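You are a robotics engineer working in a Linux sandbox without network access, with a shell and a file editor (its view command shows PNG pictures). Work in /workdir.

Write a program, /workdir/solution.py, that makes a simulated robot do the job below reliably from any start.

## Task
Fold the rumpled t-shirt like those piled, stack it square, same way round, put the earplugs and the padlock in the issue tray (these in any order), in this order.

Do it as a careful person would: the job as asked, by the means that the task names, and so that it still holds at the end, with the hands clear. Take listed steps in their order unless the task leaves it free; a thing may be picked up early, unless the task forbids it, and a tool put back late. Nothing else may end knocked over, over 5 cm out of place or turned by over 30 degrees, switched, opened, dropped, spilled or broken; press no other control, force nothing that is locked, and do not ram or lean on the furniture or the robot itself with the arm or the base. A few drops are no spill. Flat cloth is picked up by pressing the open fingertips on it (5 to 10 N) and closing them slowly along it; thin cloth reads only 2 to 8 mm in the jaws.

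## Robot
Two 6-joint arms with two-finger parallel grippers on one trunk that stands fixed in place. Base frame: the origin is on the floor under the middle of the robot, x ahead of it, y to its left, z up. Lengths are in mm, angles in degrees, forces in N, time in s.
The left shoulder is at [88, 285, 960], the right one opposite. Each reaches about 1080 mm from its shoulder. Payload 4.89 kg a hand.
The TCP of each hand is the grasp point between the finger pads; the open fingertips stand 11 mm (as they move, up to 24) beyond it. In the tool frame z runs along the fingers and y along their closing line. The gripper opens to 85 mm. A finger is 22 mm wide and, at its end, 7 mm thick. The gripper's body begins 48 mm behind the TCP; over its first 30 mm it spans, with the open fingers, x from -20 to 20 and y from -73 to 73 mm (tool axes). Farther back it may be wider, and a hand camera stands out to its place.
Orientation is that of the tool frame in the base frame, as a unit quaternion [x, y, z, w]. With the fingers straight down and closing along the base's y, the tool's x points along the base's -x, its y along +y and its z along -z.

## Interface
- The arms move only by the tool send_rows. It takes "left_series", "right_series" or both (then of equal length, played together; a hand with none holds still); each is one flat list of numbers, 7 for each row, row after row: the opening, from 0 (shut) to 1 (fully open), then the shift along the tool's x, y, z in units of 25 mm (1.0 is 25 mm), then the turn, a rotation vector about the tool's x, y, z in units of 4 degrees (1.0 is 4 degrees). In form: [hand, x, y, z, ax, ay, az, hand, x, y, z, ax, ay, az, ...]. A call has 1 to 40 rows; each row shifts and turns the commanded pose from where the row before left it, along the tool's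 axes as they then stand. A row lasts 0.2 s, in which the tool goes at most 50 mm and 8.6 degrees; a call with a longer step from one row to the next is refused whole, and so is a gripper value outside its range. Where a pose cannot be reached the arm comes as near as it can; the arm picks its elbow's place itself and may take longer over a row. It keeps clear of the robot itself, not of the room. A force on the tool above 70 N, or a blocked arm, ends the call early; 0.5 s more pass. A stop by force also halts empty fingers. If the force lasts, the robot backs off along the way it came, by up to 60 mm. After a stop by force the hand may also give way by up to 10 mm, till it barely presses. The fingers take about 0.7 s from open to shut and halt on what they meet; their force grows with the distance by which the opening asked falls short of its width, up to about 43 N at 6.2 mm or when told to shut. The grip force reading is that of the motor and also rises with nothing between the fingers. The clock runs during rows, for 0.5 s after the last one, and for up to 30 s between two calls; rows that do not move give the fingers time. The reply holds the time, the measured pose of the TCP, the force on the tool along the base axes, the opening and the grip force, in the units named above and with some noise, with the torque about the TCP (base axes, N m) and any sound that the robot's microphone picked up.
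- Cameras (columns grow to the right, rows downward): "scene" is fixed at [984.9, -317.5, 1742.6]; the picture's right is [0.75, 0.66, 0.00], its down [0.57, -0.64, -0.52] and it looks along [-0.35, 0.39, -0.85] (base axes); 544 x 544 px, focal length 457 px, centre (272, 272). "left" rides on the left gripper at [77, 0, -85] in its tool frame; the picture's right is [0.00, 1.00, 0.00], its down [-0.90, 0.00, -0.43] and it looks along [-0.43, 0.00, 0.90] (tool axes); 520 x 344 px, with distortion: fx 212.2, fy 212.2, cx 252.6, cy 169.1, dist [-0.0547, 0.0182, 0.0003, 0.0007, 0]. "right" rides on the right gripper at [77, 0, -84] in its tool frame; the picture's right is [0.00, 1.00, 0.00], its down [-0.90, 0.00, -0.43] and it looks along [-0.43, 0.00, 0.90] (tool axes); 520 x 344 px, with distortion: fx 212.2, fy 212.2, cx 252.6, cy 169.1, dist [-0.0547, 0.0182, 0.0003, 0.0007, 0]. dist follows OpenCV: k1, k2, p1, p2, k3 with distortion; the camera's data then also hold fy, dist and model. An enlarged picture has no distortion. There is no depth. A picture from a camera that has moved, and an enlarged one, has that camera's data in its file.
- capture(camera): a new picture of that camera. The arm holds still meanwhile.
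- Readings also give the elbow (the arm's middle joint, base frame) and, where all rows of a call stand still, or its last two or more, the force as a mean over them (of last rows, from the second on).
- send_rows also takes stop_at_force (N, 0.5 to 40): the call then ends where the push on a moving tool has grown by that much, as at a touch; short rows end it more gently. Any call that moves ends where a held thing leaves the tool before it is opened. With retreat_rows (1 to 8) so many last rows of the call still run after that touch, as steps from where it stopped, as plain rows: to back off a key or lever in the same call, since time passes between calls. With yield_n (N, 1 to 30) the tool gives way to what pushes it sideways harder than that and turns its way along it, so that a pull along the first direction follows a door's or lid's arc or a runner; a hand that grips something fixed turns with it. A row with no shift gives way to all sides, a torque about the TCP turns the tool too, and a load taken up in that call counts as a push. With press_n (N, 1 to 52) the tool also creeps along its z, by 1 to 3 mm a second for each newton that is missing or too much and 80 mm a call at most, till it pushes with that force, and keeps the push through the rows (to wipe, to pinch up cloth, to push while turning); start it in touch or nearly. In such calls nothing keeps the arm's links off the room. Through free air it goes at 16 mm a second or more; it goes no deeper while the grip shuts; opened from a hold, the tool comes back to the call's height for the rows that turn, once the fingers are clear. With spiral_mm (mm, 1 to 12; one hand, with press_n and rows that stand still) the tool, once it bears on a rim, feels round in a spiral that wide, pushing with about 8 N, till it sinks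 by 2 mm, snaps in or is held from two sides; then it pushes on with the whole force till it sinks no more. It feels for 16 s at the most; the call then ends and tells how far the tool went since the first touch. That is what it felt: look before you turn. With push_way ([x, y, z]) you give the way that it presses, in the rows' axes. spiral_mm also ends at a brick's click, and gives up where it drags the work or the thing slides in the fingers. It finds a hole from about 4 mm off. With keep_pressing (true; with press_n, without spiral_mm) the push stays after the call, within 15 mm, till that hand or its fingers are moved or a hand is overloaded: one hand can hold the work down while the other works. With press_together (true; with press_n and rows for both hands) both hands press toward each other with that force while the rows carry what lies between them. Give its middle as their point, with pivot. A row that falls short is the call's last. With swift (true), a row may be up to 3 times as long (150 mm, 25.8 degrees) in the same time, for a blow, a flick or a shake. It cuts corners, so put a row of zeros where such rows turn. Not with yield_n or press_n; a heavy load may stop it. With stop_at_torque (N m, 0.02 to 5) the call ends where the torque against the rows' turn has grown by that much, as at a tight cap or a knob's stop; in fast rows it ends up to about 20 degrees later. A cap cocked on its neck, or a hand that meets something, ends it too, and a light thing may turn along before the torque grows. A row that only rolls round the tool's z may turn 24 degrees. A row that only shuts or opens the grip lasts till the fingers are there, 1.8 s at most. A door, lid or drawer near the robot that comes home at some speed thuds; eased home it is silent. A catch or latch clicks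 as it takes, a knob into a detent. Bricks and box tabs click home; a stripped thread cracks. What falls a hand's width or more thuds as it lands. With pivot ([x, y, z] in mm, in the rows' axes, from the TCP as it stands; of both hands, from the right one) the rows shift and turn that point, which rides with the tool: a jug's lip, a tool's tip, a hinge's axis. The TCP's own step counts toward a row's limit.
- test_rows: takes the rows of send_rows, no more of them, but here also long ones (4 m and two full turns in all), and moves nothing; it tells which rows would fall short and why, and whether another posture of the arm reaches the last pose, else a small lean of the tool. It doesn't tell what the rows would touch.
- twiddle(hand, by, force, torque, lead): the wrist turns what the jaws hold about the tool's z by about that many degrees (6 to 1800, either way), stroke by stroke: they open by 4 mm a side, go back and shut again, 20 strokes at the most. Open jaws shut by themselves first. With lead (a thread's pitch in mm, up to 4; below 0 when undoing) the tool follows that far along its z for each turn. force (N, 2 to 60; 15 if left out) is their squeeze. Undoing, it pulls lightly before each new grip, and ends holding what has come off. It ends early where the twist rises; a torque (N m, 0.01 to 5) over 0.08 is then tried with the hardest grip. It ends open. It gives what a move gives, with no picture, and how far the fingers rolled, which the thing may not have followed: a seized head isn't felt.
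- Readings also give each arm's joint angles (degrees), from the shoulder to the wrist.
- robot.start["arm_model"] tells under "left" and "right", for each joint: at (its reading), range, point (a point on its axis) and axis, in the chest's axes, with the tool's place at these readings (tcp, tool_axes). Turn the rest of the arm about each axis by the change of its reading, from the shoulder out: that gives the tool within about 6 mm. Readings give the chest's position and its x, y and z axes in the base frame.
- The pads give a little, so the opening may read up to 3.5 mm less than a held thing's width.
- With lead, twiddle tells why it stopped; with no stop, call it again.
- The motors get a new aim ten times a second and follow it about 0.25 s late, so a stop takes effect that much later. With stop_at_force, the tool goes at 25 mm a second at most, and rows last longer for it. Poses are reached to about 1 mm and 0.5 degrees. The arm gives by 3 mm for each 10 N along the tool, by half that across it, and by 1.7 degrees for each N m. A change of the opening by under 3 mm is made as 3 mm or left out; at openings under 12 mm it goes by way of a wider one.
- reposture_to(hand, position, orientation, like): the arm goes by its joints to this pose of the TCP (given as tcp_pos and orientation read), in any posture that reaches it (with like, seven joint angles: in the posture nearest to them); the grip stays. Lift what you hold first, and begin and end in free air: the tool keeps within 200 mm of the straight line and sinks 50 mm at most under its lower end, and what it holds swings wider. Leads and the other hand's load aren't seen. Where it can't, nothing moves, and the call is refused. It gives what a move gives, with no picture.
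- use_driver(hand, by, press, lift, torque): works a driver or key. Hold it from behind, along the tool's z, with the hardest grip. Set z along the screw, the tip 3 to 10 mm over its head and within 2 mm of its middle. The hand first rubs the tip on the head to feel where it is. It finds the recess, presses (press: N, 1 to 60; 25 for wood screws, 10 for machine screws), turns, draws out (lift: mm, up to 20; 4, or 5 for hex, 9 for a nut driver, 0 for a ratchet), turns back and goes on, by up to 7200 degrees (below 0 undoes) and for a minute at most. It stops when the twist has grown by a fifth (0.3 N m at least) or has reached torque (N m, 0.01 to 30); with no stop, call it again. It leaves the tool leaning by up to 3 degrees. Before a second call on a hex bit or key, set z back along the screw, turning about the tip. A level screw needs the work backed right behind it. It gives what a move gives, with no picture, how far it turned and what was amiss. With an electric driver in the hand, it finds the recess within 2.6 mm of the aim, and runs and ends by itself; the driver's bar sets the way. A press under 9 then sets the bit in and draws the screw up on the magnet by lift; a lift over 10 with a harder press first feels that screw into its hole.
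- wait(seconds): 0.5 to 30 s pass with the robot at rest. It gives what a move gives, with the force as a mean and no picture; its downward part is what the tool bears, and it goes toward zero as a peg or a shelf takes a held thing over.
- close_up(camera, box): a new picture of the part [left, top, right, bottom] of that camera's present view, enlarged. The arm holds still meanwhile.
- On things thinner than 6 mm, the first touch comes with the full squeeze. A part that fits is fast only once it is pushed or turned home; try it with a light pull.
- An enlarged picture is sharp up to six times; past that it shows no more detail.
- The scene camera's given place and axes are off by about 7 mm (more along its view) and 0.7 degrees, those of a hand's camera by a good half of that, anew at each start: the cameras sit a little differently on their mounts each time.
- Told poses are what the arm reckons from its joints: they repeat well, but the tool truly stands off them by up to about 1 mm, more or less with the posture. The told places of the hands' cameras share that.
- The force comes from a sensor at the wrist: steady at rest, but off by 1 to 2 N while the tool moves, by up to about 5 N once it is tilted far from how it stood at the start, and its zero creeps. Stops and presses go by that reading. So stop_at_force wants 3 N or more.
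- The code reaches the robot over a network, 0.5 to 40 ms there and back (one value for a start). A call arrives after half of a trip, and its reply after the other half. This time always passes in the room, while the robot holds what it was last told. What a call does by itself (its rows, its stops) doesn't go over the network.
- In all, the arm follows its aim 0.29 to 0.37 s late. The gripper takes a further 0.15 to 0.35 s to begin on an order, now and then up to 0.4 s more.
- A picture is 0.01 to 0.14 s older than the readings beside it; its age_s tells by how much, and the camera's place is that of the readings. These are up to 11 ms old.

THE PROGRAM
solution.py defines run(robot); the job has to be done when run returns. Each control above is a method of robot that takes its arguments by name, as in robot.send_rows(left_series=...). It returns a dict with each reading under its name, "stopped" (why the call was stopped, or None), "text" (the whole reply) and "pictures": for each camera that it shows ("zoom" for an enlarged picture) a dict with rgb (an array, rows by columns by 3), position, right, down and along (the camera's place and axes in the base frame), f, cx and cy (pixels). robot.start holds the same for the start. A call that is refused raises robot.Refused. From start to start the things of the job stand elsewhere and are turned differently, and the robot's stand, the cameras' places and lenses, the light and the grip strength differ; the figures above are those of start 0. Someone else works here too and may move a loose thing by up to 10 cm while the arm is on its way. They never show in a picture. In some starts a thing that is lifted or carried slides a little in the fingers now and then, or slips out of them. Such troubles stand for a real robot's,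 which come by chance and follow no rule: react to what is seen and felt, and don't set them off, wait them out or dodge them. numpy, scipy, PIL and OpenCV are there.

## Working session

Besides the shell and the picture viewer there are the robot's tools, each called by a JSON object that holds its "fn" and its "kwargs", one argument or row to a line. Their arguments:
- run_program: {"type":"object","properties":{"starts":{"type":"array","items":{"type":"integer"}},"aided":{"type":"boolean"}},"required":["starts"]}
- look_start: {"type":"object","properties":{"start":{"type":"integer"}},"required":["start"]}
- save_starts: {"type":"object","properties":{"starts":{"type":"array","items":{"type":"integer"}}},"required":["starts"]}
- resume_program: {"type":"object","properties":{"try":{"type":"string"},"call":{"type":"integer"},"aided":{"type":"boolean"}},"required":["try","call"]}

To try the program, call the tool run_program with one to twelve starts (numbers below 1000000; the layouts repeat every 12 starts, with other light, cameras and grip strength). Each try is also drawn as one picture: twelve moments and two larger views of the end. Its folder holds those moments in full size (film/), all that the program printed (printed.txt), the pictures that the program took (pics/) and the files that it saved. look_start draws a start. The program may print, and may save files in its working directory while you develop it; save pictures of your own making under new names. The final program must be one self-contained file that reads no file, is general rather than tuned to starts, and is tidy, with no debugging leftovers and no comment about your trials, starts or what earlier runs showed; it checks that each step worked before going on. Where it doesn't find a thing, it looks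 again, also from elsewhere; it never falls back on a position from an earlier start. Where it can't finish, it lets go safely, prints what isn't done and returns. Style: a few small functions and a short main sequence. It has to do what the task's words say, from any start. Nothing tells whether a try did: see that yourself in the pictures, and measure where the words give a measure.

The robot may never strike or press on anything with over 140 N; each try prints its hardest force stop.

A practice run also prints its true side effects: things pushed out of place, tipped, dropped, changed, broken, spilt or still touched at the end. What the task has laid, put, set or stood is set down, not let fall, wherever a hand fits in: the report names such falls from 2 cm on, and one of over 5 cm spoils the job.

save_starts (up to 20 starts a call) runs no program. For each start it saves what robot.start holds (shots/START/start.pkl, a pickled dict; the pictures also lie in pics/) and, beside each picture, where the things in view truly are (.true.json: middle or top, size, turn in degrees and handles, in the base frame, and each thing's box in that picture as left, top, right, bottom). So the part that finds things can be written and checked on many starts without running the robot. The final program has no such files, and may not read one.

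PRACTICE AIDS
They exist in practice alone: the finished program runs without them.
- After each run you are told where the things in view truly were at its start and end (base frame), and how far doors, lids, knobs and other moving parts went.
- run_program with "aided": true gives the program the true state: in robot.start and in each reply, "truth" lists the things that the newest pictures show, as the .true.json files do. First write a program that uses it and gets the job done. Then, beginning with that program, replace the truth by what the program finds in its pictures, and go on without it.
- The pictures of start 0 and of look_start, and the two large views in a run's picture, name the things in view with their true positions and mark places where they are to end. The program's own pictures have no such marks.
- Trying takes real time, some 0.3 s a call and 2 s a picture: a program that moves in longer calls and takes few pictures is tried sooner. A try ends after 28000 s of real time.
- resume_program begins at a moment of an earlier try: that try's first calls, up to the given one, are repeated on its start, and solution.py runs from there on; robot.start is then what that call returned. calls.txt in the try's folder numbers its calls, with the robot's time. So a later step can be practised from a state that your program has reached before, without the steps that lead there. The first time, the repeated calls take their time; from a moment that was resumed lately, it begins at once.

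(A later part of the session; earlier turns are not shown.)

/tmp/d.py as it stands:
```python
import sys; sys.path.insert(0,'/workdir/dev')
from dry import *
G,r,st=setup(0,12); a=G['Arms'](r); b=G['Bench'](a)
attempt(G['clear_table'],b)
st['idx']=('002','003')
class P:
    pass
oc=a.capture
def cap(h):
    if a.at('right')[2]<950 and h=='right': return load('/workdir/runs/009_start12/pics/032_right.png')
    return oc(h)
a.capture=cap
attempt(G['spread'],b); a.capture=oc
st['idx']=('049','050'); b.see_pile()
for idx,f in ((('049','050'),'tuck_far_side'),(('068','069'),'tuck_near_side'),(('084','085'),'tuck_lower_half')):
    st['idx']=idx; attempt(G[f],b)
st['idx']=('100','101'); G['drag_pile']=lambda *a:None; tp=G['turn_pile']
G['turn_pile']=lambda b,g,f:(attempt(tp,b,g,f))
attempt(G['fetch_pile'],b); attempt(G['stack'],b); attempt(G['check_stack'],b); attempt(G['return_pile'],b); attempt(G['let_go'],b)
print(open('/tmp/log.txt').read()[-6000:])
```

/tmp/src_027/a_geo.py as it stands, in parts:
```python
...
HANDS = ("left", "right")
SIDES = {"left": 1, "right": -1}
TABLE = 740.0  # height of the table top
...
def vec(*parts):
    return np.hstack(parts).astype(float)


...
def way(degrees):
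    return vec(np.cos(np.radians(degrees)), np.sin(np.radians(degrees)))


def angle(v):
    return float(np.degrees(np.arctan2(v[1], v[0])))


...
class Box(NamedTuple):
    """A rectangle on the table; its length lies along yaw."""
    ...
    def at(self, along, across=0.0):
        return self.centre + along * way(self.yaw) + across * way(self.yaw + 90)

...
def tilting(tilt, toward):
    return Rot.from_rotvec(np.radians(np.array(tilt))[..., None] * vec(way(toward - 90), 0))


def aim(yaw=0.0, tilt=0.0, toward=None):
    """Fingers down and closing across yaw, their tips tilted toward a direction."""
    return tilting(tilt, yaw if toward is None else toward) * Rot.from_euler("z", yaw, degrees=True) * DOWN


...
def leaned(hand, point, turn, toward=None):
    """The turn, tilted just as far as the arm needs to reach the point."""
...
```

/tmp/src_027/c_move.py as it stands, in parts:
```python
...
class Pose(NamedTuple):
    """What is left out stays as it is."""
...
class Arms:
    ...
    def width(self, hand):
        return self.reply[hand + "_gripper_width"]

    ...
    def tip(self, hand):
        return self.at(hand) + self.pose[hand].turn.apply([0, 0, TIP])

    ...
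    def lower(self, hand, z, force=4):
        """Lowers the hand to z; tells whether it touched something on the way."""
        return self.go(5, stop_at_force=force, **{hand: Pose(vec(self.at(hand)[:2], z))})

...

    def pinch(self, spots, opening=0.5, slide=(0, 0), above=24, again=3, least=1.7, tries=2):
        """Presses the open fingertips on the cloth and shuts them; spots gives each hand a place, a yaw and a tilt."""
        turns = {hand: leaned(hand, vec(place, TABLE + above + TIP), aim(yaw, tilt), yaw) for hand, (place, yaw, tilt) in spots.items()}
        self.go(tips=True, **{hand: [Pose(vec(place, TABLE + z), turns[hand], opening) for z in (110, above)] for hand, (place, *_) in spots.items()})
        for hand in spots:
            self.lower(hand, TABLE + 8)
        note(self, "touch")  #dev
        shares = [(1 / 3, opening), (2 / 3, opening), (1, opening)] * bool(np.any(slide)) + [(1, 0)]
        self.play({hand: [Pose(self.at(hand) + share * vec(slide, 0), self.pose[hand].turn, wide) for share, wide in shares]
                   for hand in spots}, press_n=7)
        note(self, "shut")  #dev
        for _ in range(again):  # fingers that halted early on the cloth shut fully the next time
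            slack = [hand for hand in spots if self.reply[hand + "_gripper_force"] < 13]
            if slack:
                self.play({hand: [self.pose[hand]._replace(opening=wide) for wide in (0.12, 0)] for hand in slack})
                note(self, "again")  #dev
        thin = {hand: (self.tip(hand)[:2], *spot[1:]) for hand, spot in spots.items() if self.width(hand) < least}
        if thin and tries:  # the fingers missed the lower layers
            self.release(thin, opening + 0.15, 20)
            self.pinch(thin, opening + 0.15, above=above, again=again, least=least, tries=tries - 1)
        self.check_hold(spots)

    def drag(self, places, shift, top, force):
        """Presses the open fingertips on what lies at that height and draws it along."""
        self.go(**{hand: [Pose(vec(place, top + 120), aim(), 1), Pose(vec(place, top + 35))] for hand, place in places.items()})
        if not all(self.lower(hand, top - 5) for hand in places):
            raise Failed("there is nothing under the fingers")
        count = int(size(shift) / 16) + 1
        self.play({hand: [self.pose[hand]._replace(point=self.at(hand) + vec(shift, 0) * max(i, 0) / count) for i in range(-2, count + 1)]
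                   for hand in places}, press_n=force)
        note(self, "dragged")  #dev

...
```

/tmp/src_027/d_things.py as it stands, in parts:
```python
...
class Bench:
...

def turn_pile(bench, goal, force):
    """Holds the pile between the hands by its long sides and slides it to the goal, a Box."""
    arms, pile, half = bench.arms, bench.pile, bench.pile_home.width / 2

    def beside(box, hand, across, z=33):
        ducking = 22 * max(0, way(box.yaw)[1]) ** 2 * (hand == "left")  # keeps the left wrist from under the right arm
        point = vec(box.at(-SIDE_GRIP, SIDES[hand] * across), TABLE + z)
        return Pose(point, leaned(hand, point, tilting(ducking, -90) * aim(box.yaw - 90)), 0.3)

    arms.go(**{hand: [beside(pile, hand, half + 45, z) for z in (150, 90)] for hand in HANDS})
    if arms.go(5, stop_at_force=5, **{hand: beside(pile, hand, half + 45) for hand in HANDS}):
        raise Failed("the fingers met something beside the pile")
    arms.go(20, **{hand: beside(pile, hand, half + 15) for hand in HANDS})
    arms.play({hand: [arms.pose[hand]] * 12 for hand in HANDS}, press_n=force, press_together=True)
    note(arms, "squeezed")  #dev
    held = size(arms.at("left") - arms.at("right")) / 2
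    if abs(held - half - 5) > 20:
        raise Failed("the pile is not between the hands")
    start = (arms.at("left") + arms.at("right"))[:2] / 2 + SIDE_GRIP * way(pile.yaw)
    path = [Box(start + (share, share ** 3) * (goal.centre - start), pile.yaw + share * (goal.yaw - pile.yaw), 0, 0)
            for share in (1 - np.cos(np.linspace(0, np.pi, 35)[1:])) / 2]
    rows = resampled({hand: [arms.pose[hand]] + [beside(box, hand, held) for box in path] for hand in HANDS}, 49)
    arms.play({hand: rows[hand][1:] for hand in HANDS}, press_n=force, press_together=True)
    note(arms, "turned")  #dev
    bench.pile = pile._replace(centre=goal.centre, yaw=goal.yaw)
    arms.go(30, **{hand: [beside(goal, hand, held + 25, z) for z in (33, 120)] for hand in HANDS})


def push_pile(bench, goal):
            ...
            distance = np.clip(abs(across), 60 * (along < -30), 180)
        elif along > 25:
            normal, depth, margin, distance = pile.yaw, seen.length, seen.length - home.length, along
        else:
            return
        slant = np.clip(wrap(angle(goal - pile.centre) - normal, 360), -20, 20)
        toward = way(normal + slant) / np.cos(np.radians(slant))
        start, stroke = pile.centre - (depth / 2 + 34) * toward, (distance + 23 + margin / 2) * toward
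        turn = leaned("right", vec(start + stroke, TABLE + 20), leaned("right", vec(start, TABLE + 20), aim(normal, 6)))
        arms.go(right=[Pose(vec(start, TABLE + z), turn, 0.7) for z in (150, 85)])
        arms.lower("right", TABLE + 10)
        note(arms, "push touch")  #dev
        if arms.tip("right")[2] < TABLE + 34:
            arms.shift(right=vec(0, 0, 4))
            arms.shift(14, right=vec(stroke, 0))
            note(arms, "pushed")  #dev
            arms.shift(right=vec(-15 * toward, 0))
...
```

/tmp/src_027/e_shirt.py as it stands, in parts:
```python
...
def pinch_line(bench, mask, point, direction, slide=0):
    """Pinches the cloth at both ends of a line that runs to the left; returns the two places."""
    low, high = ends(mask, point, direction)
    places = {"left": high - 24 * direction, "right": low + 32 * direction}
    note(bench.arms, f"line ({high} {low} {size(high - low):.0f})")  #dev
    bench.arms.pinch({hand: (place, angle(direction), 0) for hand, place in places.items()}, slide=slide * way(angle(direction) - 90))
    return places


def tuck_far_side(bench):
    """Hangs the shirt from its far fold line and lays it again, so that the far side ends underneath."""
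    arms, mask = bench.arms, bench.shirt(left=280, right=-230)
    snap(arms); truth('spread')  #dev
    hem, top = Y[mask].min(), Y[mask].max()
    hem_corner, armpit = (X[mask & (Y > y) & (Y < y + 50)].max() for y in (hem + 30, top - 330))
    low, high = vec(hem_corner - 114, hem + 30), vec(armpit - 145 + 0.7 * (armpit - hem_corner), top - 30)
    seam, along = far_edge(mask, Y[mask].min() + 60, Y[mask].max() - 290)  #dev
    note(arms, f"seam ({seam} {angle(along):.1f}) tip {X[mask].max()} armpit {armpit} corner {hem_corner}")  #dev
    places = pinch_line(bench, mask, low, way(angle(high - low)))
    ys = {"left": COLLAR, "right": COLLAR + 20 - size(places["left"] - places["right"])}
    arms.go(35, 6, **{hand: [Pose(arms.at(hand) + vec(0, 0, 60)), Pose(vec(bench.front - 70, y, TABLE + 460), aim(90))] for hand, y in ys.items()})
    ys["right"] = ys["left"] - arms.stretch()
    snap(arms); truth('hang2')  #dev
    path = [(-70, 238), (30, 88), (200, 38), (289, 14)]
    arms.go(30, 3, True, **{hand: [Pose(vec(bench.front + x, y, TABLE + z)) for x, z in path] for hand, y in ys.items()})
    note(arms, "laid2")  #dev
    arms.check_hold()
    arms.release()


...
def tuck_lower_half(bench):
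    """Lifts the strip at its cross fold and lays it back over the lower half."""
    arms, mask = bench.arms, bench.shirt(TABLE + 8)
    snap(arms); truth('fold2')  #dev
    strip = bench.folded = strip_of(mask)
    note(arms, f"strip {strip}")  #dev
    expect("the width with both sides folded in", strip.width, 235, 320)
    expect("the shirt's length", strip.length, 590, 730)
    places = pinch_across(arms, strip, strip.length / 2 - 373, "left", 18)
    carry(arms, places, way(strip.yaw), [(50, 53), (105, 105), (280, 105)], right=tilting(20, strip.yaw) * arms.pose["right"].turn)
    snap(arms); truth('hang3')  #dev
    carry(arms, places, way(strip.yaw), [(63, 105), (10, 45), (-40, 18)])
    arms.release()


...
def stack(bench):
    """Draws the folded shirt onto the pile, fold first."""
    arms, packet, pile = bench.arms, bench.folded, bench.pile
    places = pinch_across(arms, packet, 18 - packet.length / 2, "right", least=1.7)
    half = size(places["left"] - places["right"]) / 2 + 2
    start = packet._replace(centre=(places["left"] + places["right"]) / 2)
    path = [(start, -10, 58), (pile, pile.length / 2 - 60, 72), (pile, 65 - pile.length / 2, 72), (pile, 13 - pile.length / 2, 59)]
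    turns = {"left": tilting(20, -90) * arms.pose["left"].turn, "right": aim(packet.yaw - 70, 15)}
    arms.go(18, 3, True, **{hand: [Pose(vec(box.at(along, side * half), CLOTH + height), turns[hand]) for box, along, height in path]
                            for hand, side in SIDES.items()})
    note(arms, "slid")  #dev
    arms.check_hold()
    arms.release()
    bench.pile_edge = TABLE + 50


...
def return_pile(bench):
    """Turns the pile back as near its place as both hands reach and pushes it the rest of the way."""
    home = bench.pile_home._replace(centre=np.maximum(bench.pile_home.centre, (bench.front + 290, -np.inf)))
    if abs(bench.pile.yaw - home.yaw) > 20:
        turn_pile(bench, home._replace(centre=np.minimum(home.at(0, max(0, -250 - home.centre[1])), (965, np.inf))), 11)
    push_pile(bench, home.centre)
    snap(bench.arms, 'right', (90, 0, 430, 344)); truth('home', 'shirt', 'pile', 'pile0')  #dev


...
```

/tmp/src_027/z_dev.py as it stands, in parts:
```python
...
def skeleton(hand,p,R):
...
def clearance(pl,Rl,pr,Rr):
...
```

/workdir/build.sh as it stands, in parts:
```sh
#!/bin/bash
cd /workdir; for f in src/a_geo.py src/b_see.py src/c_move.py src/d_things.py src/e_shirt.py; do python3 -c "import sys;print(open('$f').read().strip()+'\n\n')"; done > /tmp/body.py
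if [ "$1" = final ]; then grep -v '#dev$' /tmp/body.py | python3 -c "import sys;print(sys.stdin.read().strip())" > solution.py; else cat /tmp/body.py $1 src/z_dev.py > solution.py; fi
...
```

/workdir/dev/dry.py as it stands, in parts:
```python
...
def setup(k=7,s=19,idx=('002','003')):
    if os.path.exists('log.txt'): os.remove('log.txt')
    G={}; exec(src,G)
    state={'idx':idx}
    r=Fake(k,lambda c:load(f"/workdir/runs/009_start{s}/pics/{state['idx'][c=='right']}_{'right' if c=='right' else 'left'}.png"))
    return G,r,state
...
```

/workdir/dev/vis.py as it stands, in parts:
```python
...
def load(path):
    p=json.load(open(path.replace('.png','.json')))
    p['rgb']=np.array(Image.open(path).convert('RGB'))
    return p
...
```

View /workdir/pics/t.png

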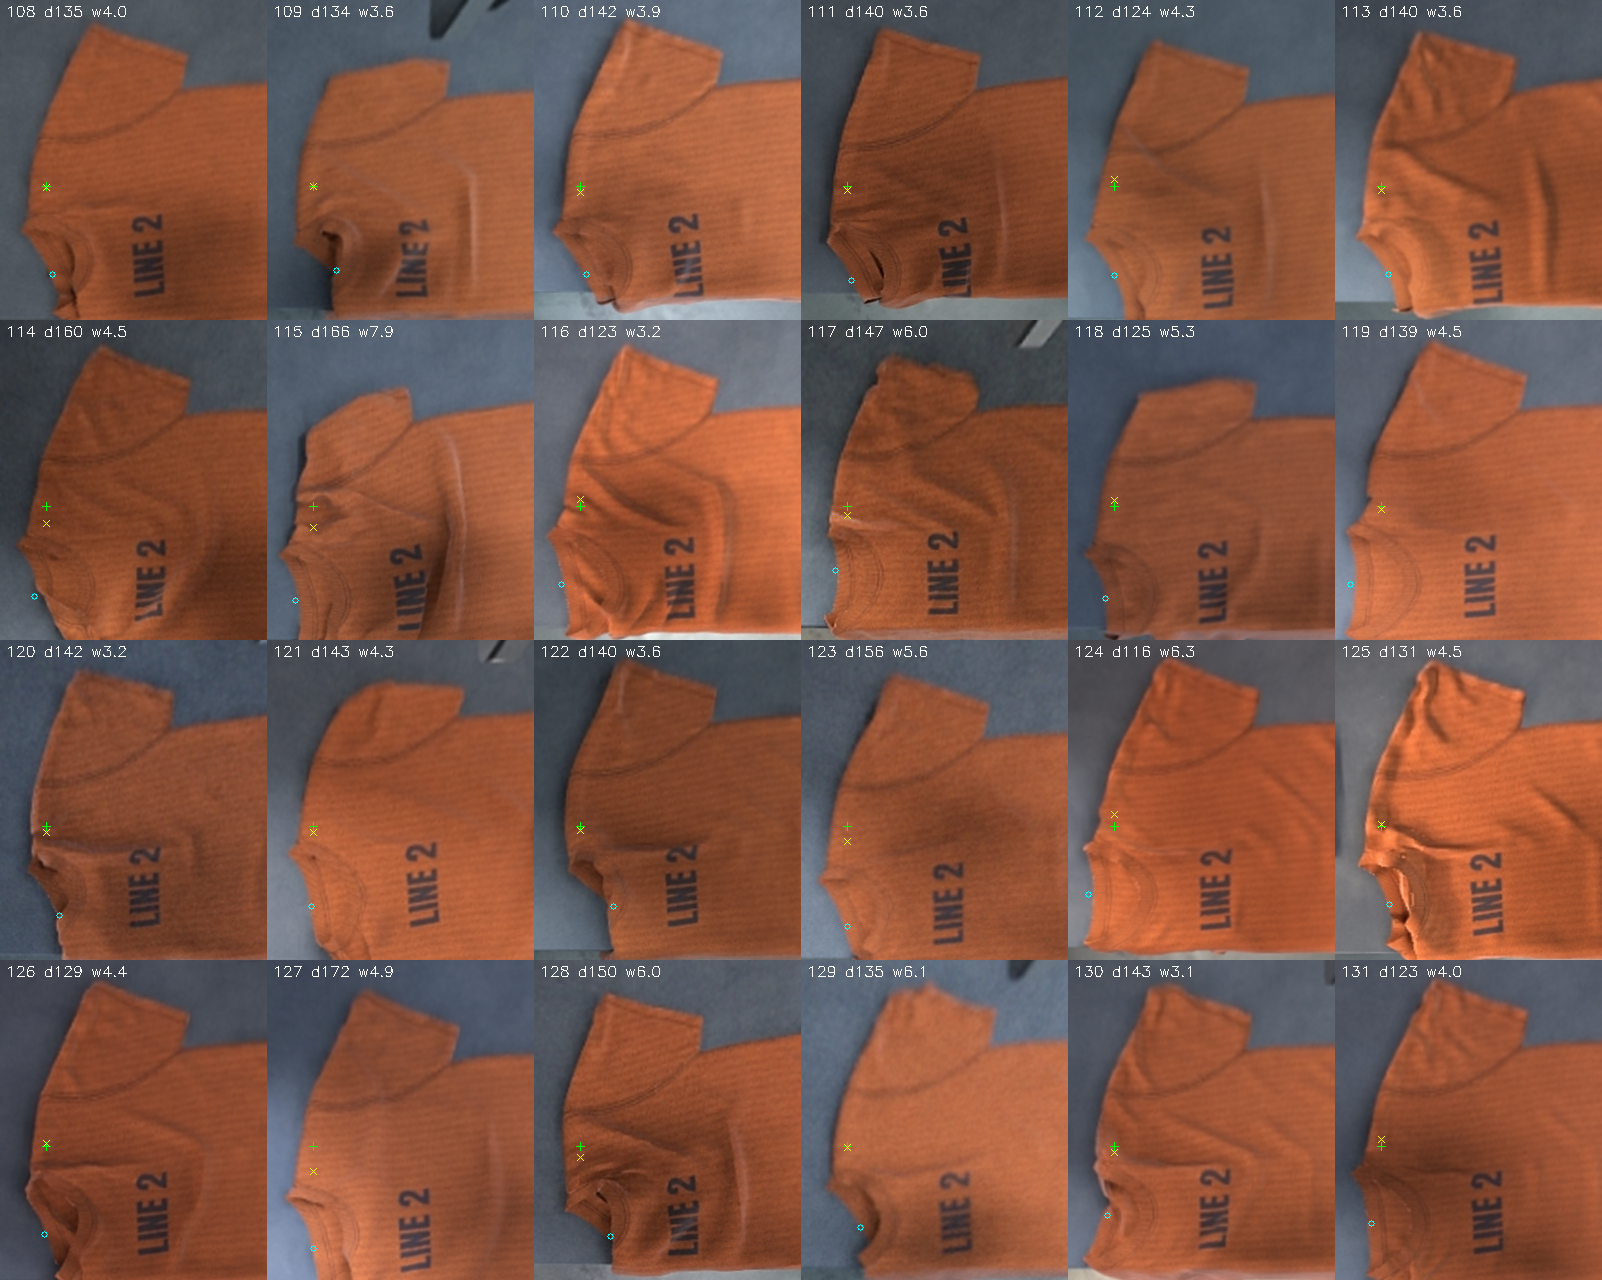

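```bash
cd /workdir; ls shots | head -30; python3 - <<'EOF'
import json,glob
seen=0
for f in sorted(glob.glob('/workdir/shots/*/pics/*scene.true.json'))[:14]:
    T=json.load(open(f)); T=T if isinstance(T,list) else T.get('things',T)
    for t in T:
        if 'folded' in t.get('name',''): print(f.split('/')[3],{k:v for k,v in t.items() if k not in('box','name')})
f=sorted(glob.glob('/workdir/shots/*/pics/*scene.true.json'))[0]; print(open(f).read()[:2500])
EOF
```

```text
0
1
10
11
2
3
4
5
6
7
8
9
1 {'centre': [944.0, -511.0, 769.0], 'size': [286.0, 372.0, 20.0], 'yaw': -90.0, 'tilt': 0, 'foot_top_z': [760.0, 779.0]}
11 {'centre': [916.0, -507.0, 769.0], 'size': [286.0, 372.0, 20.0], 'yaw': -77.0, 'tilt': 0, 'foot_top_z': [760.0, 779.0]}
3 {'centre': [925.0, -392.0, 769.0], 'size': [286.0, 372.0, 20.0], 'yaw': -86.0, 'tilt': 0, 'foot_top_z': [760.0, 779.0]}
3 {'centre': [941.0, -395.0, 749.0], 'size': [286.0, 372.0, 20.0], 'yaw': -89.0, 'tilt': 0, 'foot_top_z': [736.0, 762.0]}
4 {'centre': [897.0, -508.0, 769.0], 'size': [286.0, 372.0, 20.0], 'yaw': -79.0, 'tilt': 0, 'foot_top_z': [760.0, 779.0]}
5 {'centre': [860.0, -294.0, 769.0], 'size': [286.0, 372.0, 20.0], 'yaw': -92.0, 'tilt': 0, 'foot_top_z': [760.0, 779.0]}
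5 {'centre': [877.0, -305.0, 749.0], 'size': [286.0, 372.0, 20.0], 'yaw': -95.0, 'tilt': 0, 'foot_top_z': [736.0, 762.0]}
{"time_s": 0.0, "things": [{"name": "rumpled orange t-shirt", "centre": [859.0, 139.0, 759.0], "corners": [[944.0, 380.0, 748.0], [797.0, 382.0, 749.0], [842.0, -127.0, 754.0], [895.0, -108.0, 762.0]], "top_z": 804.0, "own_corners": [[758.0, 264.0, 743.0], [861.0, 79.0, 755.0], [821.0, 199.0, 741.0], [827.0, 369.0, 741.0]], "lies_open": 0.26, "neck": [894.0, 227.0, 742.0], "box": [279, 263, 442, 438]}, {"name": "earplugs", "centre": [666.0, -253.0, 751.0], "size": [60.0, 40.0, 22.0], "yaw": -71.0, "tilt": 0, "foot_top_z": [740.0, 762.0], "box": [164, 398, 194, 433]}, {"name": "issue tray", "top": [812.0, 546.0, 744.0], "size": [144.0, 194.0], "yaw": -70.0}, {"name": "padlock", "centre": [685.0, -85.0, 750.0], "size": [40.0, 74.0, 20.0], "yaw": 17.0, "tilt": 0, "foot_top_z": [740.0, 760.0], "box": [224, 351, 249, 383]}, {"name": "issue tray", "centre": [812.0, 546.0, 757.0], "size": [150.0, 200.0, 35.0], "yaw": -70.0, "tilt": 0, "foot_top_z": [740.0, 775.0], "box": [388, 193, 474, 260]}]}
```

View /workdir/runs/027_start125/film.png

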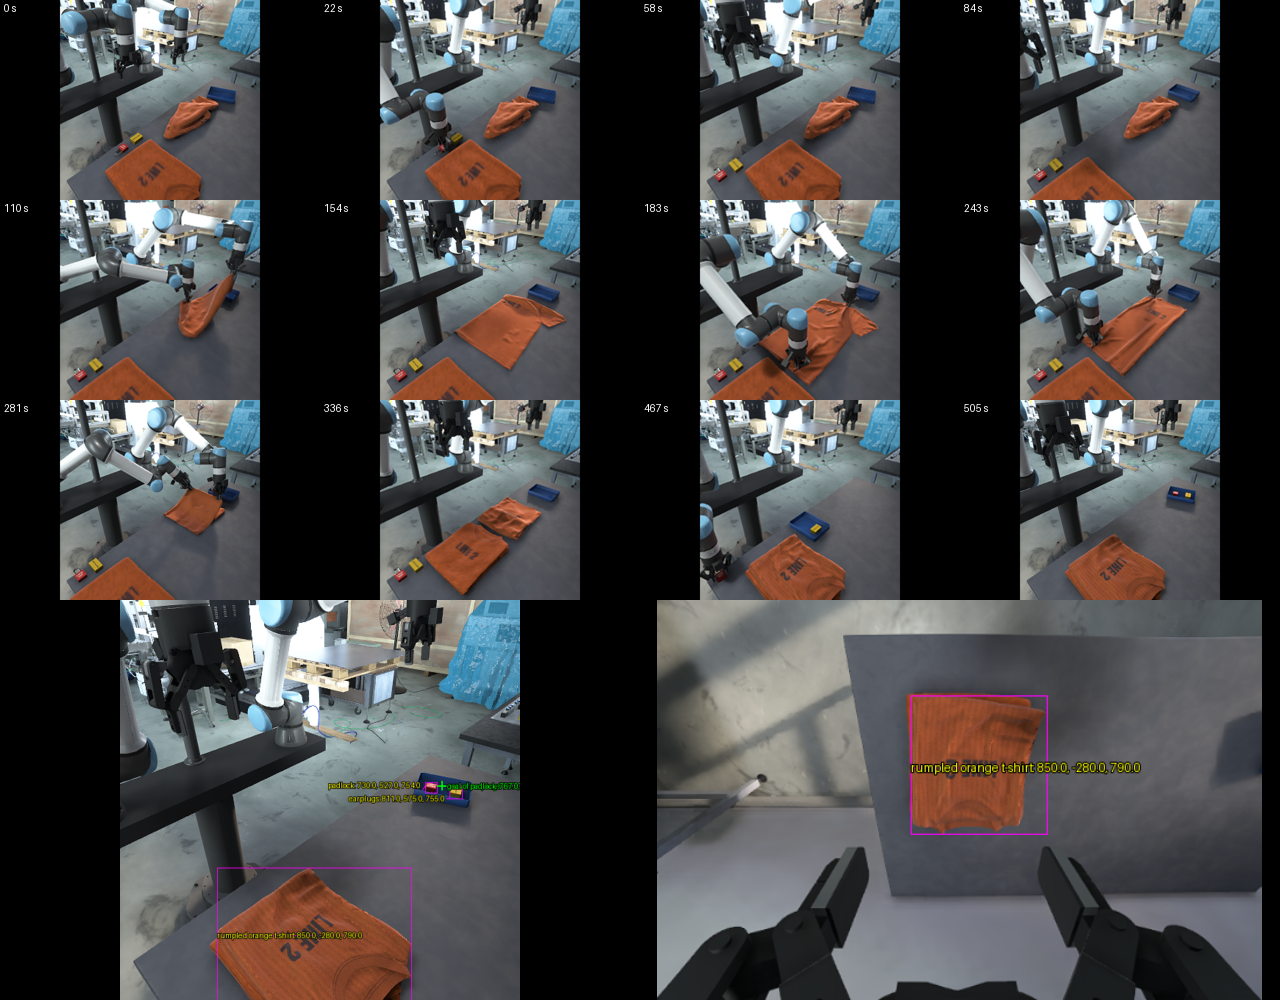

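```bash
cd /workdir; cat > /tmp/e28.py <<'EOF'
import sys; sys.path.insert(0,'dev'); from ed import sub
sub('c_move.py',
'again=3, least=1.7, tries=2):','again=3, least=1.7, inward=0, tries=2):',
'''        thin = {hand: (self.tip(hand)[:2], *spot[1:]) for hand, spot in spots.items() if self.width(hand) < least}
''','''        thin = {hand: (self.tip(hand)[:2] - SIDES[hand] * inward * way(yaw), yaw, tilt)
                for hand, (_, yaw, tilt) in spots.items() if self.width(hand) < least}
''',
'again=again, least=least, tries=tries - 1)','again=again, least=least, inward=inward, tries=tries - 1)',
'self.lower(hand, top - 5)','self.lower(hand, top - 10)')
sub('d_things.py',
'def turn_pile(bench, goal, force):','def turn_pile(bench, goal, force, tilt=0):',
'''        return Pose(point, leaned(hand, point, tilting(ducking, -90) * aim(box.yaw - 90)), 0.3)''',
'''        turn = tilting(ducking, -90) * aim(box.yaw - 90, tilt, box.yaw - 90 * SIDES[hand])
        return Pose(point, leaned(hand, point, turn), 0.3)''',
'[beside(goal, hand, held + 25, z) for z in (33, 120)]','[beside(goal, hand, held + out, z) for out, z in ((14, 35), (28, 120))]',
'aim(normal, 6)','aim(normal, 10)')
sub('e_shirt.py',
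'''    places = {"left": high - 24 * direction, "right": low + 32 * direction}
''','''    places, shift = {"left": high - 24 * direction, "right": low + 36 * direction}, slide * way(angle(direction) - 90)
''',
'''slide=slide * way(angle(direction) - 90))
    return places
''','''slide=shift, least=2.95, inward=16)
    return {hand: bench.arms.tip(hand)[:2] - shift for hand in HANDS}
''',
'armpit - 145 +','armpit - 156 +','hem_corner - 114','hem_corner - 117',
'strip.length / 2 - 373','strip.length / 2 - 378',
'(pile, 13 - pile.length / 2, 59)','(pile, 12 - pile.length / 2, 59)',
'(965, np.inf))), 11)','(965, np.inf))), 11, 14)')
EOF
python3 /tmp/e28.py; ./build.sh; sed -i 's/lambda b,g,f:(attempt(tp,b,g,f))/lambda b,g,*f:(attempt(tp,b,g,*f))/' /tmp/d.py; python3 /tmp/d.py 2>&1 | grep -v "back own\|push\|pile (centre" | cut -c1-220 | head -60; cat dev/dry.py
```

```text
933 solution.py
clear_table -> Failed('the right hand holds nothing')
return_pile -> Failed('the pile does not go back to its place')
, 748] F[0, 0, 0] w3 g20 | r [709, -210, 748] F[0, 0, 0] w3 g20
#114 t=141.0 w=4 carried | l [874, 371, 962] F[0, 0, 0] w3 g20 | r [893, -211, 962] F[0, 0, 0] w3 g20
#115 t=142.7 w=4 taut | l [873, 392, 962] F[0, 0, 0] w3 g20 | r [893, -232, 962] F[0, 0, 0] w3 g20
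#116 t=146.2 w=4 carried | l [678, 392, 775] F[0, 0, 0] w3 g20 | r [696, -232, 775] F[0, 0, 0] w3 g20
    fold2 own [[758, 264, 743], [861, 79, 755], [821, 199, 741], [827, 369, 741]] neck [894, 227, 742] open 0.26 top 804.0
#122 t=150.9 w=4 strip (centre=([807.,  75.]), yaw=89.3, length=(643.7), width=(266.0))
#125 t=159.8 w=4 touch | l [904, 20, 748] F[0, 0, 0] w42.5 g20 | r [691, 16, 748] F[0, 0, 0] w42.5 g20
#126 t=161.1 w=4 shut | l [904, 38, 748] F[0, 0, 0] w3 g20 | r [692, 34, 748] F[0, 0, 0] w3 g20
#127 t=165.0 w=4 carried | l [907, 300, 870] F[0, 0, 0] w3 g20 | r [695, 290, 864] F[0, 0, 0] w3 g20
    hang3 own [[758, 264, 743], [861, 79, 755], [821, 199, 741], [827, 369, 741]] neck [894, 227, 742] open 0.26 top 804.0
#129 t=169.1 w=4 carried | l [904, -20, 783] F[0, 0, 0] w3 g20 | r [691, -30, 777] F[0, 0, 0] w3 g20
    packet own [[758, 264, 743], [861, 79, 755], [821, 199, 741], [827, 369, 741]] neck [894, 227, 742] open 0.26 top 804.0 corners [[944, 380, 748], [797, 382, 749], [842, -127, 754], [895, -108, 762]]
#136 t=174.0 w=4 packet (centre=([808., 206.]), yaw=89.3, length=(373.8), width=(266.0))
#140 t=184.4 w=4 squeezed | l [924, -209, 773] F[0, 0, 0] w25.5 g20 | r [979, -525, 773] F[0, 0, 0] w25.5 g20
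#141 t=191.7 w=4 turned | l [644, -206, 773] F[0, 0, 0] w25.5 g20 | r [965, -224, 773] F[0, 0, 0] w25.5 g20
#145 t=196.7 w=4 goal (centre=([ 804., -187.]), yaw=89.3, length=360.2, width=290.4)
#148 t=205.4 w=4 touch | l [692, 43, 748] F[0, 0, 0] w42.5 g20 | r [904, 34, 748] F[0, 0, 0] w42.5 g20
#149 t=206.1 w=4 shut | l [692, 43, 748] F[0, 0, 0] w3 g20 | r [904, 34, 748] F[0, 0, 0] w3 g20
#151 t=218.7 w=4 slid | l [803, -280, 818] F[0, 0, 0] w3 g20 | r [838, -500, 824] F[0, 0, 0] w3 g20
    stacked own [[758, 264, 743], [861, 79, 755], [821, 199, 741], [827, 369, 741]] neck [894, 227, 742] open 0.26 top 804.0 corners [[944, 380, 748], [797, 382, 749], [842, -127, 754], [895, -108, 762]]

import sys,os; sys.path.insert(0,'/workdir/dev'); os.chdir('/tmp')
from fake import Fake
from vis import load
src=open('/workdir/solution.py').read()
def setup(k=7,s=19,idx=('002','003')):
    if os.path.exists('log.txt'): os.remove('log.txt')
    G={}; exec(src,G)
    state={'idx':idx}
    r=Fake(k,lambda c:load(f"/workdir/runs/009_start{s}/pics/{state['idx'][c=='right']}_{'right' if c=='right' else 'left'}.png"))
    return G,r,state
def attempt(f,*a):
    import traceback
    try: return f(*a)
    except Exception as e: print(f.__name__,'->',repr(e) if type(e).__name__=='Failed' else traceback.format_exc())
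```

```bash
cd /workdir; cat > /tmp/g.py <<'EOF'
import sys; sys.path.insert(0,'/workdir/dev')
from dry import *
G,r,st=setup(0,12); globals().update({k:G[k] for k in 'Box vec way tilting aim leaned SIDES HANDS TABLE Pose clearance skeleton np'.split()})
fr=[622,670,620,576,570,572,618,618,572,676,672,570]
H=[(936,-362,8),(944,-511,0),(931,-486,-8),(925,-392,4),(897,-508,11),(860,-294,-2),(975,-398,-3),(922,-350,2),(897,-380,-1),(976,-377,6),(1062,-270,2),(916,-507,13)]
for f,h in zip(fr,H):
  out=''
  for tilt in (0,14):
    home=Box(np.maximum(vec(h[:2]),(f+290,-1e9)),h[2],0,0); goal=np.minimum(home.at(0,max(0,-250-home.centre[1])),(965,1e9)); start=vec(f+178,-195)
    c=[];s=[];inw=[]
    for share in np.linspace(0,1,20):
        box=Box(start+(share,share**3)*(goal-start),90+share*(h[2]-90),0,0); P={}
        for hand in HANDS:
            ducking = 22 * max(0, way(box.yaw)[1]) ** 2 * (hand == "left")
            point = vec(box.at(-28, SIDES[hand] * 154), TABLE + 33)
            turn = leaned(hand,point,tilting(ducking, -90) * aim(box.yaw - 90, tilt, box.yaw - 90 * SIDES[hand])); P[hand]=(point,turn)
            s.append(skeleton(hand,point,turn)[1]); inw.append(np.degrees(np.arcsin(turn.apply([0,0,1])[:2]@way(box.yaw-90*SIDES[hand]))))
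        c.append(clearance(*P['left'],*P['right']))
    inw=np.array(inw).reshape(-1,2)
    out+=f" | clear {min(c)[0]:.0f} {min(c)[1]} stretch {max(s):.0f} inward {inw[0].round()} {inw[-1].round()}"
  print(f,out)
EOF
python3 /tmp/g.py
```

```text
622  | clear 93 hand/w2 stretch 795 inward [ 0. -3.] [11.  0.] | clear 90 hand/upper stretch 794 inward [14. -3.] [19. 14.]
670  | clear 54 hand/w2 stretch 795 inward [  0. -15.] [15.  0.] | clear 90 hand/w2 stretch 795 inward [ 14. -14.] [26. 14.]
620  | clear 93 hand/w2 stretch 795 inward [ 0. -3.] [14.  0.] | clear 90 hand/upper stretch 795 inward [14. -3.] [27. 14.]
576  | clear 104 hand/w2 stretch 795 inward [0. 0.] [10.  0.] | clear 68 hand/upper stretch 795 inward [14.  7.] [19. 14.]
570  | clear 104 hand/w2 stretch 792 inward [0. 0.] [1. 0.] | clear 67 hand/upper stretch 795 inward [14.  8.] [15. 14.]
572  | clear 104 hand/w2 stretch 794 inward [0. 0.] [4. 0.] | clear 65 hand/upper stretch 794 inward [14.  8.] [15. 14.]
618  | clear 96 hand/w2 stretch 795 inward [ 0. -2.] [15.  0.] | clear 87 hand/upper stretch 795 inward [14. -2.] [27. 14.]
618  | clear 96 hand/w2 stretch 795 inward [ 0. -2.] [10.  0.] | clear 87 hand/upper stretch 795 inward [14. -2.] [20. 14.]
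572  | clear 104 hand/w2 stretch 794 inward [0. 0.] [8. 0.] | clear 65 hand/upper stretch 795 inward [14.  8.] [18. 14.]
676  | clear 48 hand/w2 stretch 795 inward [  0. -17.] [16.  0.] | clear 86 hand/w2 stretch 795 inward [ 14. -15.] [26. 14.]
672  | clear 51 hand/w2 stretch 795 inward [  0. -16.] [16.  0.] | clear 90 hand/w2 stretch 795 inward [ 14. -14.] [27. 14.]
570  | clear 104 hand/w2 stretch 794 inward [0. 0.] [2. 0.] | clear 67 hand/upper stretch 795 inward [14.  8.] [15. 14.]
```

```bash
cd /workdir; rm -rf /tmp/src_028; cp -r src /tmp/src_028
```

```text
(no output)
```

{"fn": "run_program", "kwargs": {
  "starts": [132,133,134,135,136,137,138,139,140,141,142,143],
  "aided": true
}}

```text
start 132: the program ran to its end; ended at 517 s after 314 calls; force stops 0; side effects: none; picture: runs/028_start132/film.png
truly, at the start (base frame, mm): rumpled orange t-shirt middle [859.0, 139.0, 759.0], its own corners (two of the hem, then the upper outer ends) [[758.0, 264.0, 743.0], [861.0, 79.0, 755.0], [821.0, 199.0, 741.0], [827.0, 369.0, 741.0]], the middle of its top edge [894.0, 227.0, 742.0], 26% lying open; earplugs middle [666.0, -253.0, 751.0], turned -71.0 degrees; issue tray top [812.0, 546.0, 744.0], turned -70.0 degrees; padlock middle [685.0, -85.0, 750.0], turned 17.0 degrees
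truly, at the end (base frame, mm): rumpled orange t-shirt middle [918.0, -361.0, 791.0], its own corners (two of the hem, then the upper outer ends) [[1013.0, -287.0, 793.0], [1047.0, -364.0, 787.0], [982.0, -285.0, 795.0], [1004.0, -382.0, 791.0]], the middle of its top edge [1106.0, -328.0, 781.0], 29% lying open; earplugs middle [855.0, 553.0, 755.0], turned -71.0 degrees; issue tray top [812.0, 544.0, 744.0], turned -71.0 degrees; padlock middle [761.0, 544.0, 754.0], turned 19.0 degrees

start 133: the program ran to its end; ended at 579 s after 331 calls; force stops 0; side effects: none; picture: runs/028_start133/film.png
truly, at the start (base frame, mm): rumpled orange t-shirt middle [867.0, 0.0, 759.0], its own corners (two of the hem, then the upper outer ends) [[783.0, 136.0, 743.0], [863.0, -60.0, 755.0], [837.0, 64.0, 741.0], [865.0, 232.0, 741.0]], the middle of its top edge [913.0, 83.0, 742.0], 25% lying open; earplugs middle [752.0, -313.0, 751.0], turned -88.0 degrees; issue tray top [941.0, 336.0, 744.0], turned -92.0 degrees; padlock middle [712.0, -486.0, 750.0], turned -170.0 degrees
truly, at the end (base frame, mm): rumpled orange t-shirt middle [948.0, -512.0, 790.0], its own corners (two of the hem, then the upper outer ends) [[1049.0, -475.0, 788.0], [1068.0, -540.0, 785.0], [1010.0, -431.0, 789.0], [1038.0, -557.0, 792.0]], the middle of its top edge [1137.0, -488.0, 781.0], 29% lying open; earplugs middle [986.0, 318.0, 755.0], turned -93.0 degrees; issue tray top [940.0, 326.0, 744.0], turned -92.0 degrees; padlock middle [892.0, 308.0, 754.0], turned 178.0 degrees

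start 134: the program ran to its end; ended at 558 s after 306 calls; force stops 0; side effects: none; picture: runs/028_start134/film.png
truly, at the start (base frame, mm): rumpled orange t-shirt middle [821.0, 0.0, 759.0], its own corners (two of the hem, then the upper outer ends) [[756.0, 146.0, 743.0], [808.0, -59.0, 755.0], [800.0, 68.0, 741.0], [850.0, 230.0, 741.0]], the middle of its top edge [877.0, 75.0, 742.0], 26% lying open; earplugs middle [664.0, -359.0, 751.0], turned -95.0 degrees; issue tray top [810.0, 367.0, 744.0], turned -57.0 degrees; padlock middle [679.0, -541.0, 750.0], turned -178.0 degrees; folded orange t-shirt middle [931.0, -486.0, 769.0], turned -98.0 degrees; folded orange t-shirt middle [946.0, -497.0, 749.0], turned -101.0 degrees; issue tray middle [810.0, 367.0, 757.0], turned -57.0 degrees
truly, at the end (base frame, mm): rumpled orange t-shirt middle [910.0, -499.0, 790.0], its own corners (two of the hem, then the upper outer ends) [[1054.0, -440.0, 787.0], [1033.0, -541.0, 786.0], [997.0, -445.0, 787.0], [965.0, -541.0, 790.0]], the middle of its top edge [1096.0, -515.0, 781.0], 29% lying open; earplugs middle [839.0, 409.0, 755.0], turned -55.0 degrees; issue tray top [812.0, 378.0, 744.0], turned -56.0 degrees; padlock middle [772.0, 346.0, 754.0], turned -146.0 degrees

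start 135: the program ran to its end; ended at 502 s after 302 calls; force stops 0; side effects: none; picture: runs/028_start135/film.png
truly, at the start (base frame, mm): rumpled orange t-shirt middle [771.0, 103.0, 759.0], its own corners (two of the hem, then the upper outer ends) [[691.0, 241.0, 743.0], [764.0, 43.0, 755.0], [743.0, 168.0, 741.0], [776.0, 335.0, 741.0]], the middle of its top edge [819.0, 184.0, 742.0], 26% lying open; earplugs middle [630.0, -181.0, 751.0], turned -77.0 degrees; issue tray top [852.0, 445.0, 744.0], turned -107.0 degrees; padlock middle [636.0, -393.0, 750.0], turned -179.0 degrees; folded orange t-shirt middle [925.0, -392.0, 769.0], turned -86.0 degrees; folded orange t-shirt middle [941.0, -395.0, 749.0], turned -89.0 degrees; issue tray middle [852.0, 445.0, 757.0], turned -107.0 degrees
truly, at the end (base frame, mm): rumpled orange t-shirt middle [913.0, -398.0, 790.0], its own corners (two of the hem, then the upper outer ends) [[1014.0, -320.0, 786.0], [1047.0, -433.0, 787.0], [977.0, -312.0, 791.0], [1000.0, -436.0, 791.0]], the middle of its top edge [1105.0, -376.0, 779.0], 30% lying open; earplugs middle [897.0, 438.0, 755.0], turned -106.0 degrees; issue tray top [848.0, 451.0, 744.0], turned -107.0 degrees; padlock middle [807.0, 454.0, 754.0], turned 163.0 degrees

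start 136: the program ran to its end; ended at 509 s after 301 calls; force stops 0; side effects: none; picture: runs/028_start136/film.png
truly, at the start (base frame, mm): rumpled orange t-shirt middle [777.0, -17.0, 759.0], its own corners (two of the hem, then the upper outer ends) [[667.0, 100.0, 743.0], [784.0, -77.0, 755.0], [735.0, 40.0, 741.0], [729.0, 210.0, 741.0]], the middle of its top edge [805.0, 73.0, 742.0], 26% lying open; earplugs middle [643.0, -306.0, 751.0], turned -99.0 degrees; issue tray top [751.0, 359.0, 744.0], turned -60.0 degrees; padlock middle [640.0, -533.0, 750.0], turned -169.0 degrees; issue tray middle [751.0, 359.0, 757.0], turned -60.0 degrees
truly, at the end (base frame, mm): rumpled orange t-shirt middle [885.0, -512.0, 790.0], its own corners (two of the hem, then the upper outer ends) [[993.0, -441.0, 788.0], [1022.0, -515.0, 788.0], [924.0, -419.0, 789.0], [964.0, -530.0, 790.0]], the middle of its top edge [1053.0, -450.0, 781.0], 29% lying open; earplugs middle [792.0, 384.0, 755.0], turned -62.0 degrees; issue tray top [751.0, 358.0, 744.0], turned -60.0 degrees; padlock middle [720.0, 324.0, 754.0], turned -150.0 degrees

start 137: the program ran to its end; ended at 522 s after 295 calls; force stops 0; side effects: none; picture: runs/028_start137/film.png
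truly, at the start (base frame, mm): rumpled orange t-shirt middle [726.0, 194.0, 759.0], its own corners (two of the hem, then the upper outer ends) [[620.0, 313.0, 743.0], [732.0, 133.0, 755.0], [686.0, 252.0, 741.0], [685.0, 422.0, 741.0]], the middle of its top edge [757.0, 283.0, 742.0], 26% lying open; earplugs middle [621.0, -187.0, 751.0], turned -90.0 degrees; issue tray top [769.0, 557.0, 744.0], turned -72.0 degrees; padlock middle [619.0, -295.0, 750.0], turned -178.0 degrees; issue tray middle [769.0, 557.0, 757.0], turned -72.0 degrees; folded orange t-shirt middle [860.0, -294.0, 769.0], turned -92.0 degrees; folded orange t-shirt middle [877.0, -305.0, 749.0], turned -95.0 degrees
truly, at the end (base frame, mm): rumpled orange t-shirt middle [846.0, -283.0, 791.0], its own corners (two of the hem, then the upper outer ends) [[957.0, -266.0, 787.0], [967.0, -328.0, 787.0], [913.0, -224.0, 788.0], [928.0, -344.0, 794.0]], the middle of its top edge [1027.0, -316.0, 781.0], 29% lying open; earplugs middle [811.0, 571.0, 755.0], turned -72.0 degrees; issue tray top [767.0, 559.0, 744.0], turned -72.0 degrees; padlock middle [732.0, 525.0, 754.0], turned -162.0 degrees

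start 138: the program ran to its end; ended at 521 s after 308 calls; force stops 0; side effects: none; picture: runs/028_start138/film.png
truly, at the start (base frame, mm): rumpled orange t-shirt middle [846.0, 115.0, 759.0], its own corners (two of the hem, then the upper outer ends) [[754.0, 246.0, 743.0], [844.0, 54.0, 755.0], [812.0, 177.0, 741.0], [830.0, 346.0, 741.0]], the middle of its top edge [886.0, 200.0, 742.0], 26% lying open; earplugs middle [697.0, -318.0, 751.0], turned -79.0 degrees; issue tray top [881.0, 445.0, 744.0], turned -83.0 degrees; padlock middle [707.0, -433.0, 750.0], turned 176.0 degrees; issue tray middle [881.0, 445.0, 757.0], turned -83.0 degrees
truly, at the end (base frame, mm): rumpled orange t-shirt middle [952.0, -401.0, 789.0], its own corners (two of the hem, then the upper outer ends) [[1070.0, -347.0, 788.0], [1057.0, -444.0, 786.0], [1049.0, -341.0, 790.0], [1024.0, -449.0, 792.0]], the middle of its top edge [1146.0, -419.0, 781.0], 31% lying open; earplugs middle [921.0, 465.0, 755.0], turned -83.0 degrees; issue tray top [881.0, 450.0, 744.0], turned -84.0 degrees; padlock middle [835.0, 441.0, 754.0], turned -174.0 degrees

start 139: the program ran to its end; ended at 501 s after 292 calls; force stops 0; side effects: none; picture: runs/028_start139/film.png
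truly, at the start (base frame, mm): rumpled orange t-shirt middle [792.0, 136.0, 759.0], its own corners (two of the hem, then the upper outer ends) [[678.0, 249.0, 743.0], [802.0, 76.0, 755.0], [748.0, 191.0, 741.0], [736.0, 361.0, 741.0]], the middle of its top edge [817.0, 227.0, 742.0], 25% lying open; earplugs middle [675.0, -257.0, 751.0], turned 127.0 degrees; issue tray top [770.0, 555.0, 744.0], turned -90.0 degrees; padlock middle [686.0, -355.0, 750.0], turned -174.0 degrees; issue tray middle [770.0, 555.0, 757.0], turned -90.0 degrees
truly, at the end (base frame, mm): rumpled orange t-shirt middle [900.0, -368.0, 789.0], its own corners (two of the hem, then the upper outer ends) [[997.0, -325.0, 788.0], [1013.0, -390.0, 785.0], [982.0, -313.0, 791.0], [989.0, -406.0, 791.0]], the middle of its top edge [1093.0, -362.0, 781.0], 30% lying open; earplugs middle [807.0, 564.0, 755.0], turned 90.0 degrees; issue tray top [772.0, 559.0, 744.0], turned -90.0 degrees; padlock middle [719.0, 542.0, 754.0], turned 180.0 degrees

start 140: the program ran to its end; ended at 505 s after 290 calls; force stops 0; side effects: shirt pile was pushed out of place; picture: runs/028_start140/film.png
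truly, at the start (base frame, mm): rumpled orange t-shirt middle [728.0, 80.0, 759.0], its own corners (two of the hem, then the upper outer ends) [[628.0, 205.0, 743.0], [730.0, 20.0, 755.0], [690.0, 140.0, 741.0], [698.0, 311.0, 741.0]], the middle of its top edge [763.0, 168.0, 742.0], 25% lying open; earplugs middle [663.0, -265.0, 751.0], turned -82.0 degrees; issue tray top [820.0, 431.0, 744.0], turned -93.0 degrees; padlock middle [632.0, -387.0, 750.0], turned -178.0 degrees
truly, at the end (base frame, mm): rumpled orange t-shirt middle [801.0, -142.0, 796.0], its own corners (two of the hem, then the upper outer ends) [[803.0, -53.0, 791.0], [859.0, -78.0, 787.0], [782.0, -54.0, 788.0], [857.0, -108.0, 793.0]], the middle of its top edge [842.0, -14.0, 742.0], 17% lying open; earplugs middle [856.0, 418.0, 755.0], turned -97.0 degrees; issue tray top [819.0, 433.0, 744.0], turned -93.0 degrees; padlock middle [765.0, 425.0, 754.0], turned 175.0 degrees
Not done: putting the pile back: a pose is out of reach

start 141: the program ran to its end; ended at 420 s after 261 calls; force stops 2, the hardest at 91 N; side effects: work shirt on the floor; shirt pile was pushed out of place; picture: runs/028_start141/film.png
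truly, at the start (base frame, mm): rumpled orange t-shirt middle [886.0, 98.0, 759.0], its own corners (two of the hem, then the upper outer ends) [[816.0, 242.0, 743.0], [876.0, 39.0, 755.0], [863.0, 165.0, 741.0], [908.0, 330.0, 741.0]], the middle of its top edge [940.0, 176.0, 742.0], 25% lying open; earplugs middle [723.0, -282.0, 751.0], turned -74.0 degrees; issue tray top [895.0, 442.0, 744.0], turned -113.0 degrees; padlock middle [725.0, -446.0, 750.0], turned -173.0 degrees; issue tray middle [895.0, 442.0, 757.0], turned -113.0 degrees
truly, at the end (base frame, mm): rumpled orange t-shirt middle [584.0, -235.0, 14.0], its own corners (two of the hem, then the upper outer ends) [[687.0, -513.0, 18.0], [412.0, -518.0, 2.0], [343.0, -127.0, 15.0], [735.0, -232.0, 1.0]], the middle of its top edge [641.0, -62.0, 42.0], 45% lying open; earplugs middle [936.0, 428.0, 755.0], turned -111.0 degrees; issue tray top [897.0, 441.0, 744.0], turned -112.0 degrees; padlock middle [843.0, 448.0, 754.0], turned 159.0 degrees
Not done: folding and stacking the shirt: the shoulders stay rolled under
Not done: putting the pile back: stopped in row 7 (right hand): the force on the tool passed its limit at 91 N (the readings are from after the stop); the commanded pose is now the measured one

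start 142: the program ran to its end; ended at 519 s after 308 calls; force stops 0; side effects: none; picture: runs/028_start142/film.png
truly, at the start (base frame, mm): rumpled orange t-shirt middle [855.0, 205.0, 759.0], its own corners (two of the hem, then the upper outer ends) [[749.0, 325.0, 743.0], [860.0, 144.0, 755.0], [815.0, 263.0, 741.0], [814.0, 433.0, 741.0]], the middle of its top edge [887.0, 294.0, 742.0], 26% lying open; earplugs middle [745.0, -109.0, 751.0], turned -113.0 degrees; issue tray top [832.0, 600.0, 744.0], turned -64.0 degrees; padlock middle [762.0, -294.0, 750.0], turned 169.0 degrees; issue tray middle [832.0, 600.0, 757.0], turned -64.0 degrees
truly, at the end (base frame, mm): rumpled orange t-shirt middle [1058.0, -280.0, 790.0], its own corners (two of the hem, then the upper outer ends) [[1174.0, -242.0, 788.0], [1182.0, -312.0, 783.0], [1127.0, -208.0, 788.0], [1135.0, -304.0, 789.0]], the middle of its top edge [1249.0, -272.0, 781.0], 29% lying open; earplugs middle [877.0, 612.0, 755.0], turned -65.0 degrees; issue tray top [834.0, 594.0, 744.0], turned -64.0 degrees; padlock middle [802.0, 560.0, 754.0], turned -154.0 degrees

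start 143: the program ran to its end; ended at 345 s after 235 calls; force stops 2, the hardest at 102 N; side effects: shirt pile was pushed out of place; picture: runs/028_start143/film.png
truly, at the start (base frame, mm): rumpled orange t-shirt middle [774.0, -9.0, 759.0], its own corners (two of the hem, then the upper outer ends) [[655.0, 98.0, 743.0], [787.0, -68.0, 755.0], [727.0, 44.0, 741.0], [706.0, 213.0, 741.0]], the middle of its top edge [795.0, 84.0, 742.0], 26% lying open; earplugs middle [649.0, -249.0, 751.0], turned 115.0 degrees; issue tray top [721.0, 385.0, 744.0], turned -57.0 degrees; padlock middle [628.0, -511.0, 750.0], turned 164.0 degrees; issue tray middle [721.0, 385.0, 757.0], turned -57.0 degrees
truly, at the end (base frame, mm): rumpled orange t-shirt middle [778.0, -118.0, 769.0], its own corners (two of the hem, then the upper outer ends) [[850.0, -117.0, 742.0], [685.0, -274.0, 756.0], [782.0, -178.0, 741.0], [833.0, -22.0, 741.0]], the middle of its top edge [843.0, -150.0, 745.0], 17% lying open; earplugs middle [722.0, -115.0, 798.0], turned 91.0 degrees; issue tray top [721.0, 379.0, 744.0], turned -57.0 degrees; padlock middle [595.0, -557.0, 750.0], turned 90.0 degrees
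Not done: folding and stacking the shirt: the left hand holds nothing
Not done: putting the pile back: stopped in row 7 (right hand): the force on the tool passed its limit at 102 N (the readings are from after the stop); the commanded pose is now the measured one
Not done: putting the earplugs and the padlock in the tray: the earplugs cannot be seen
```

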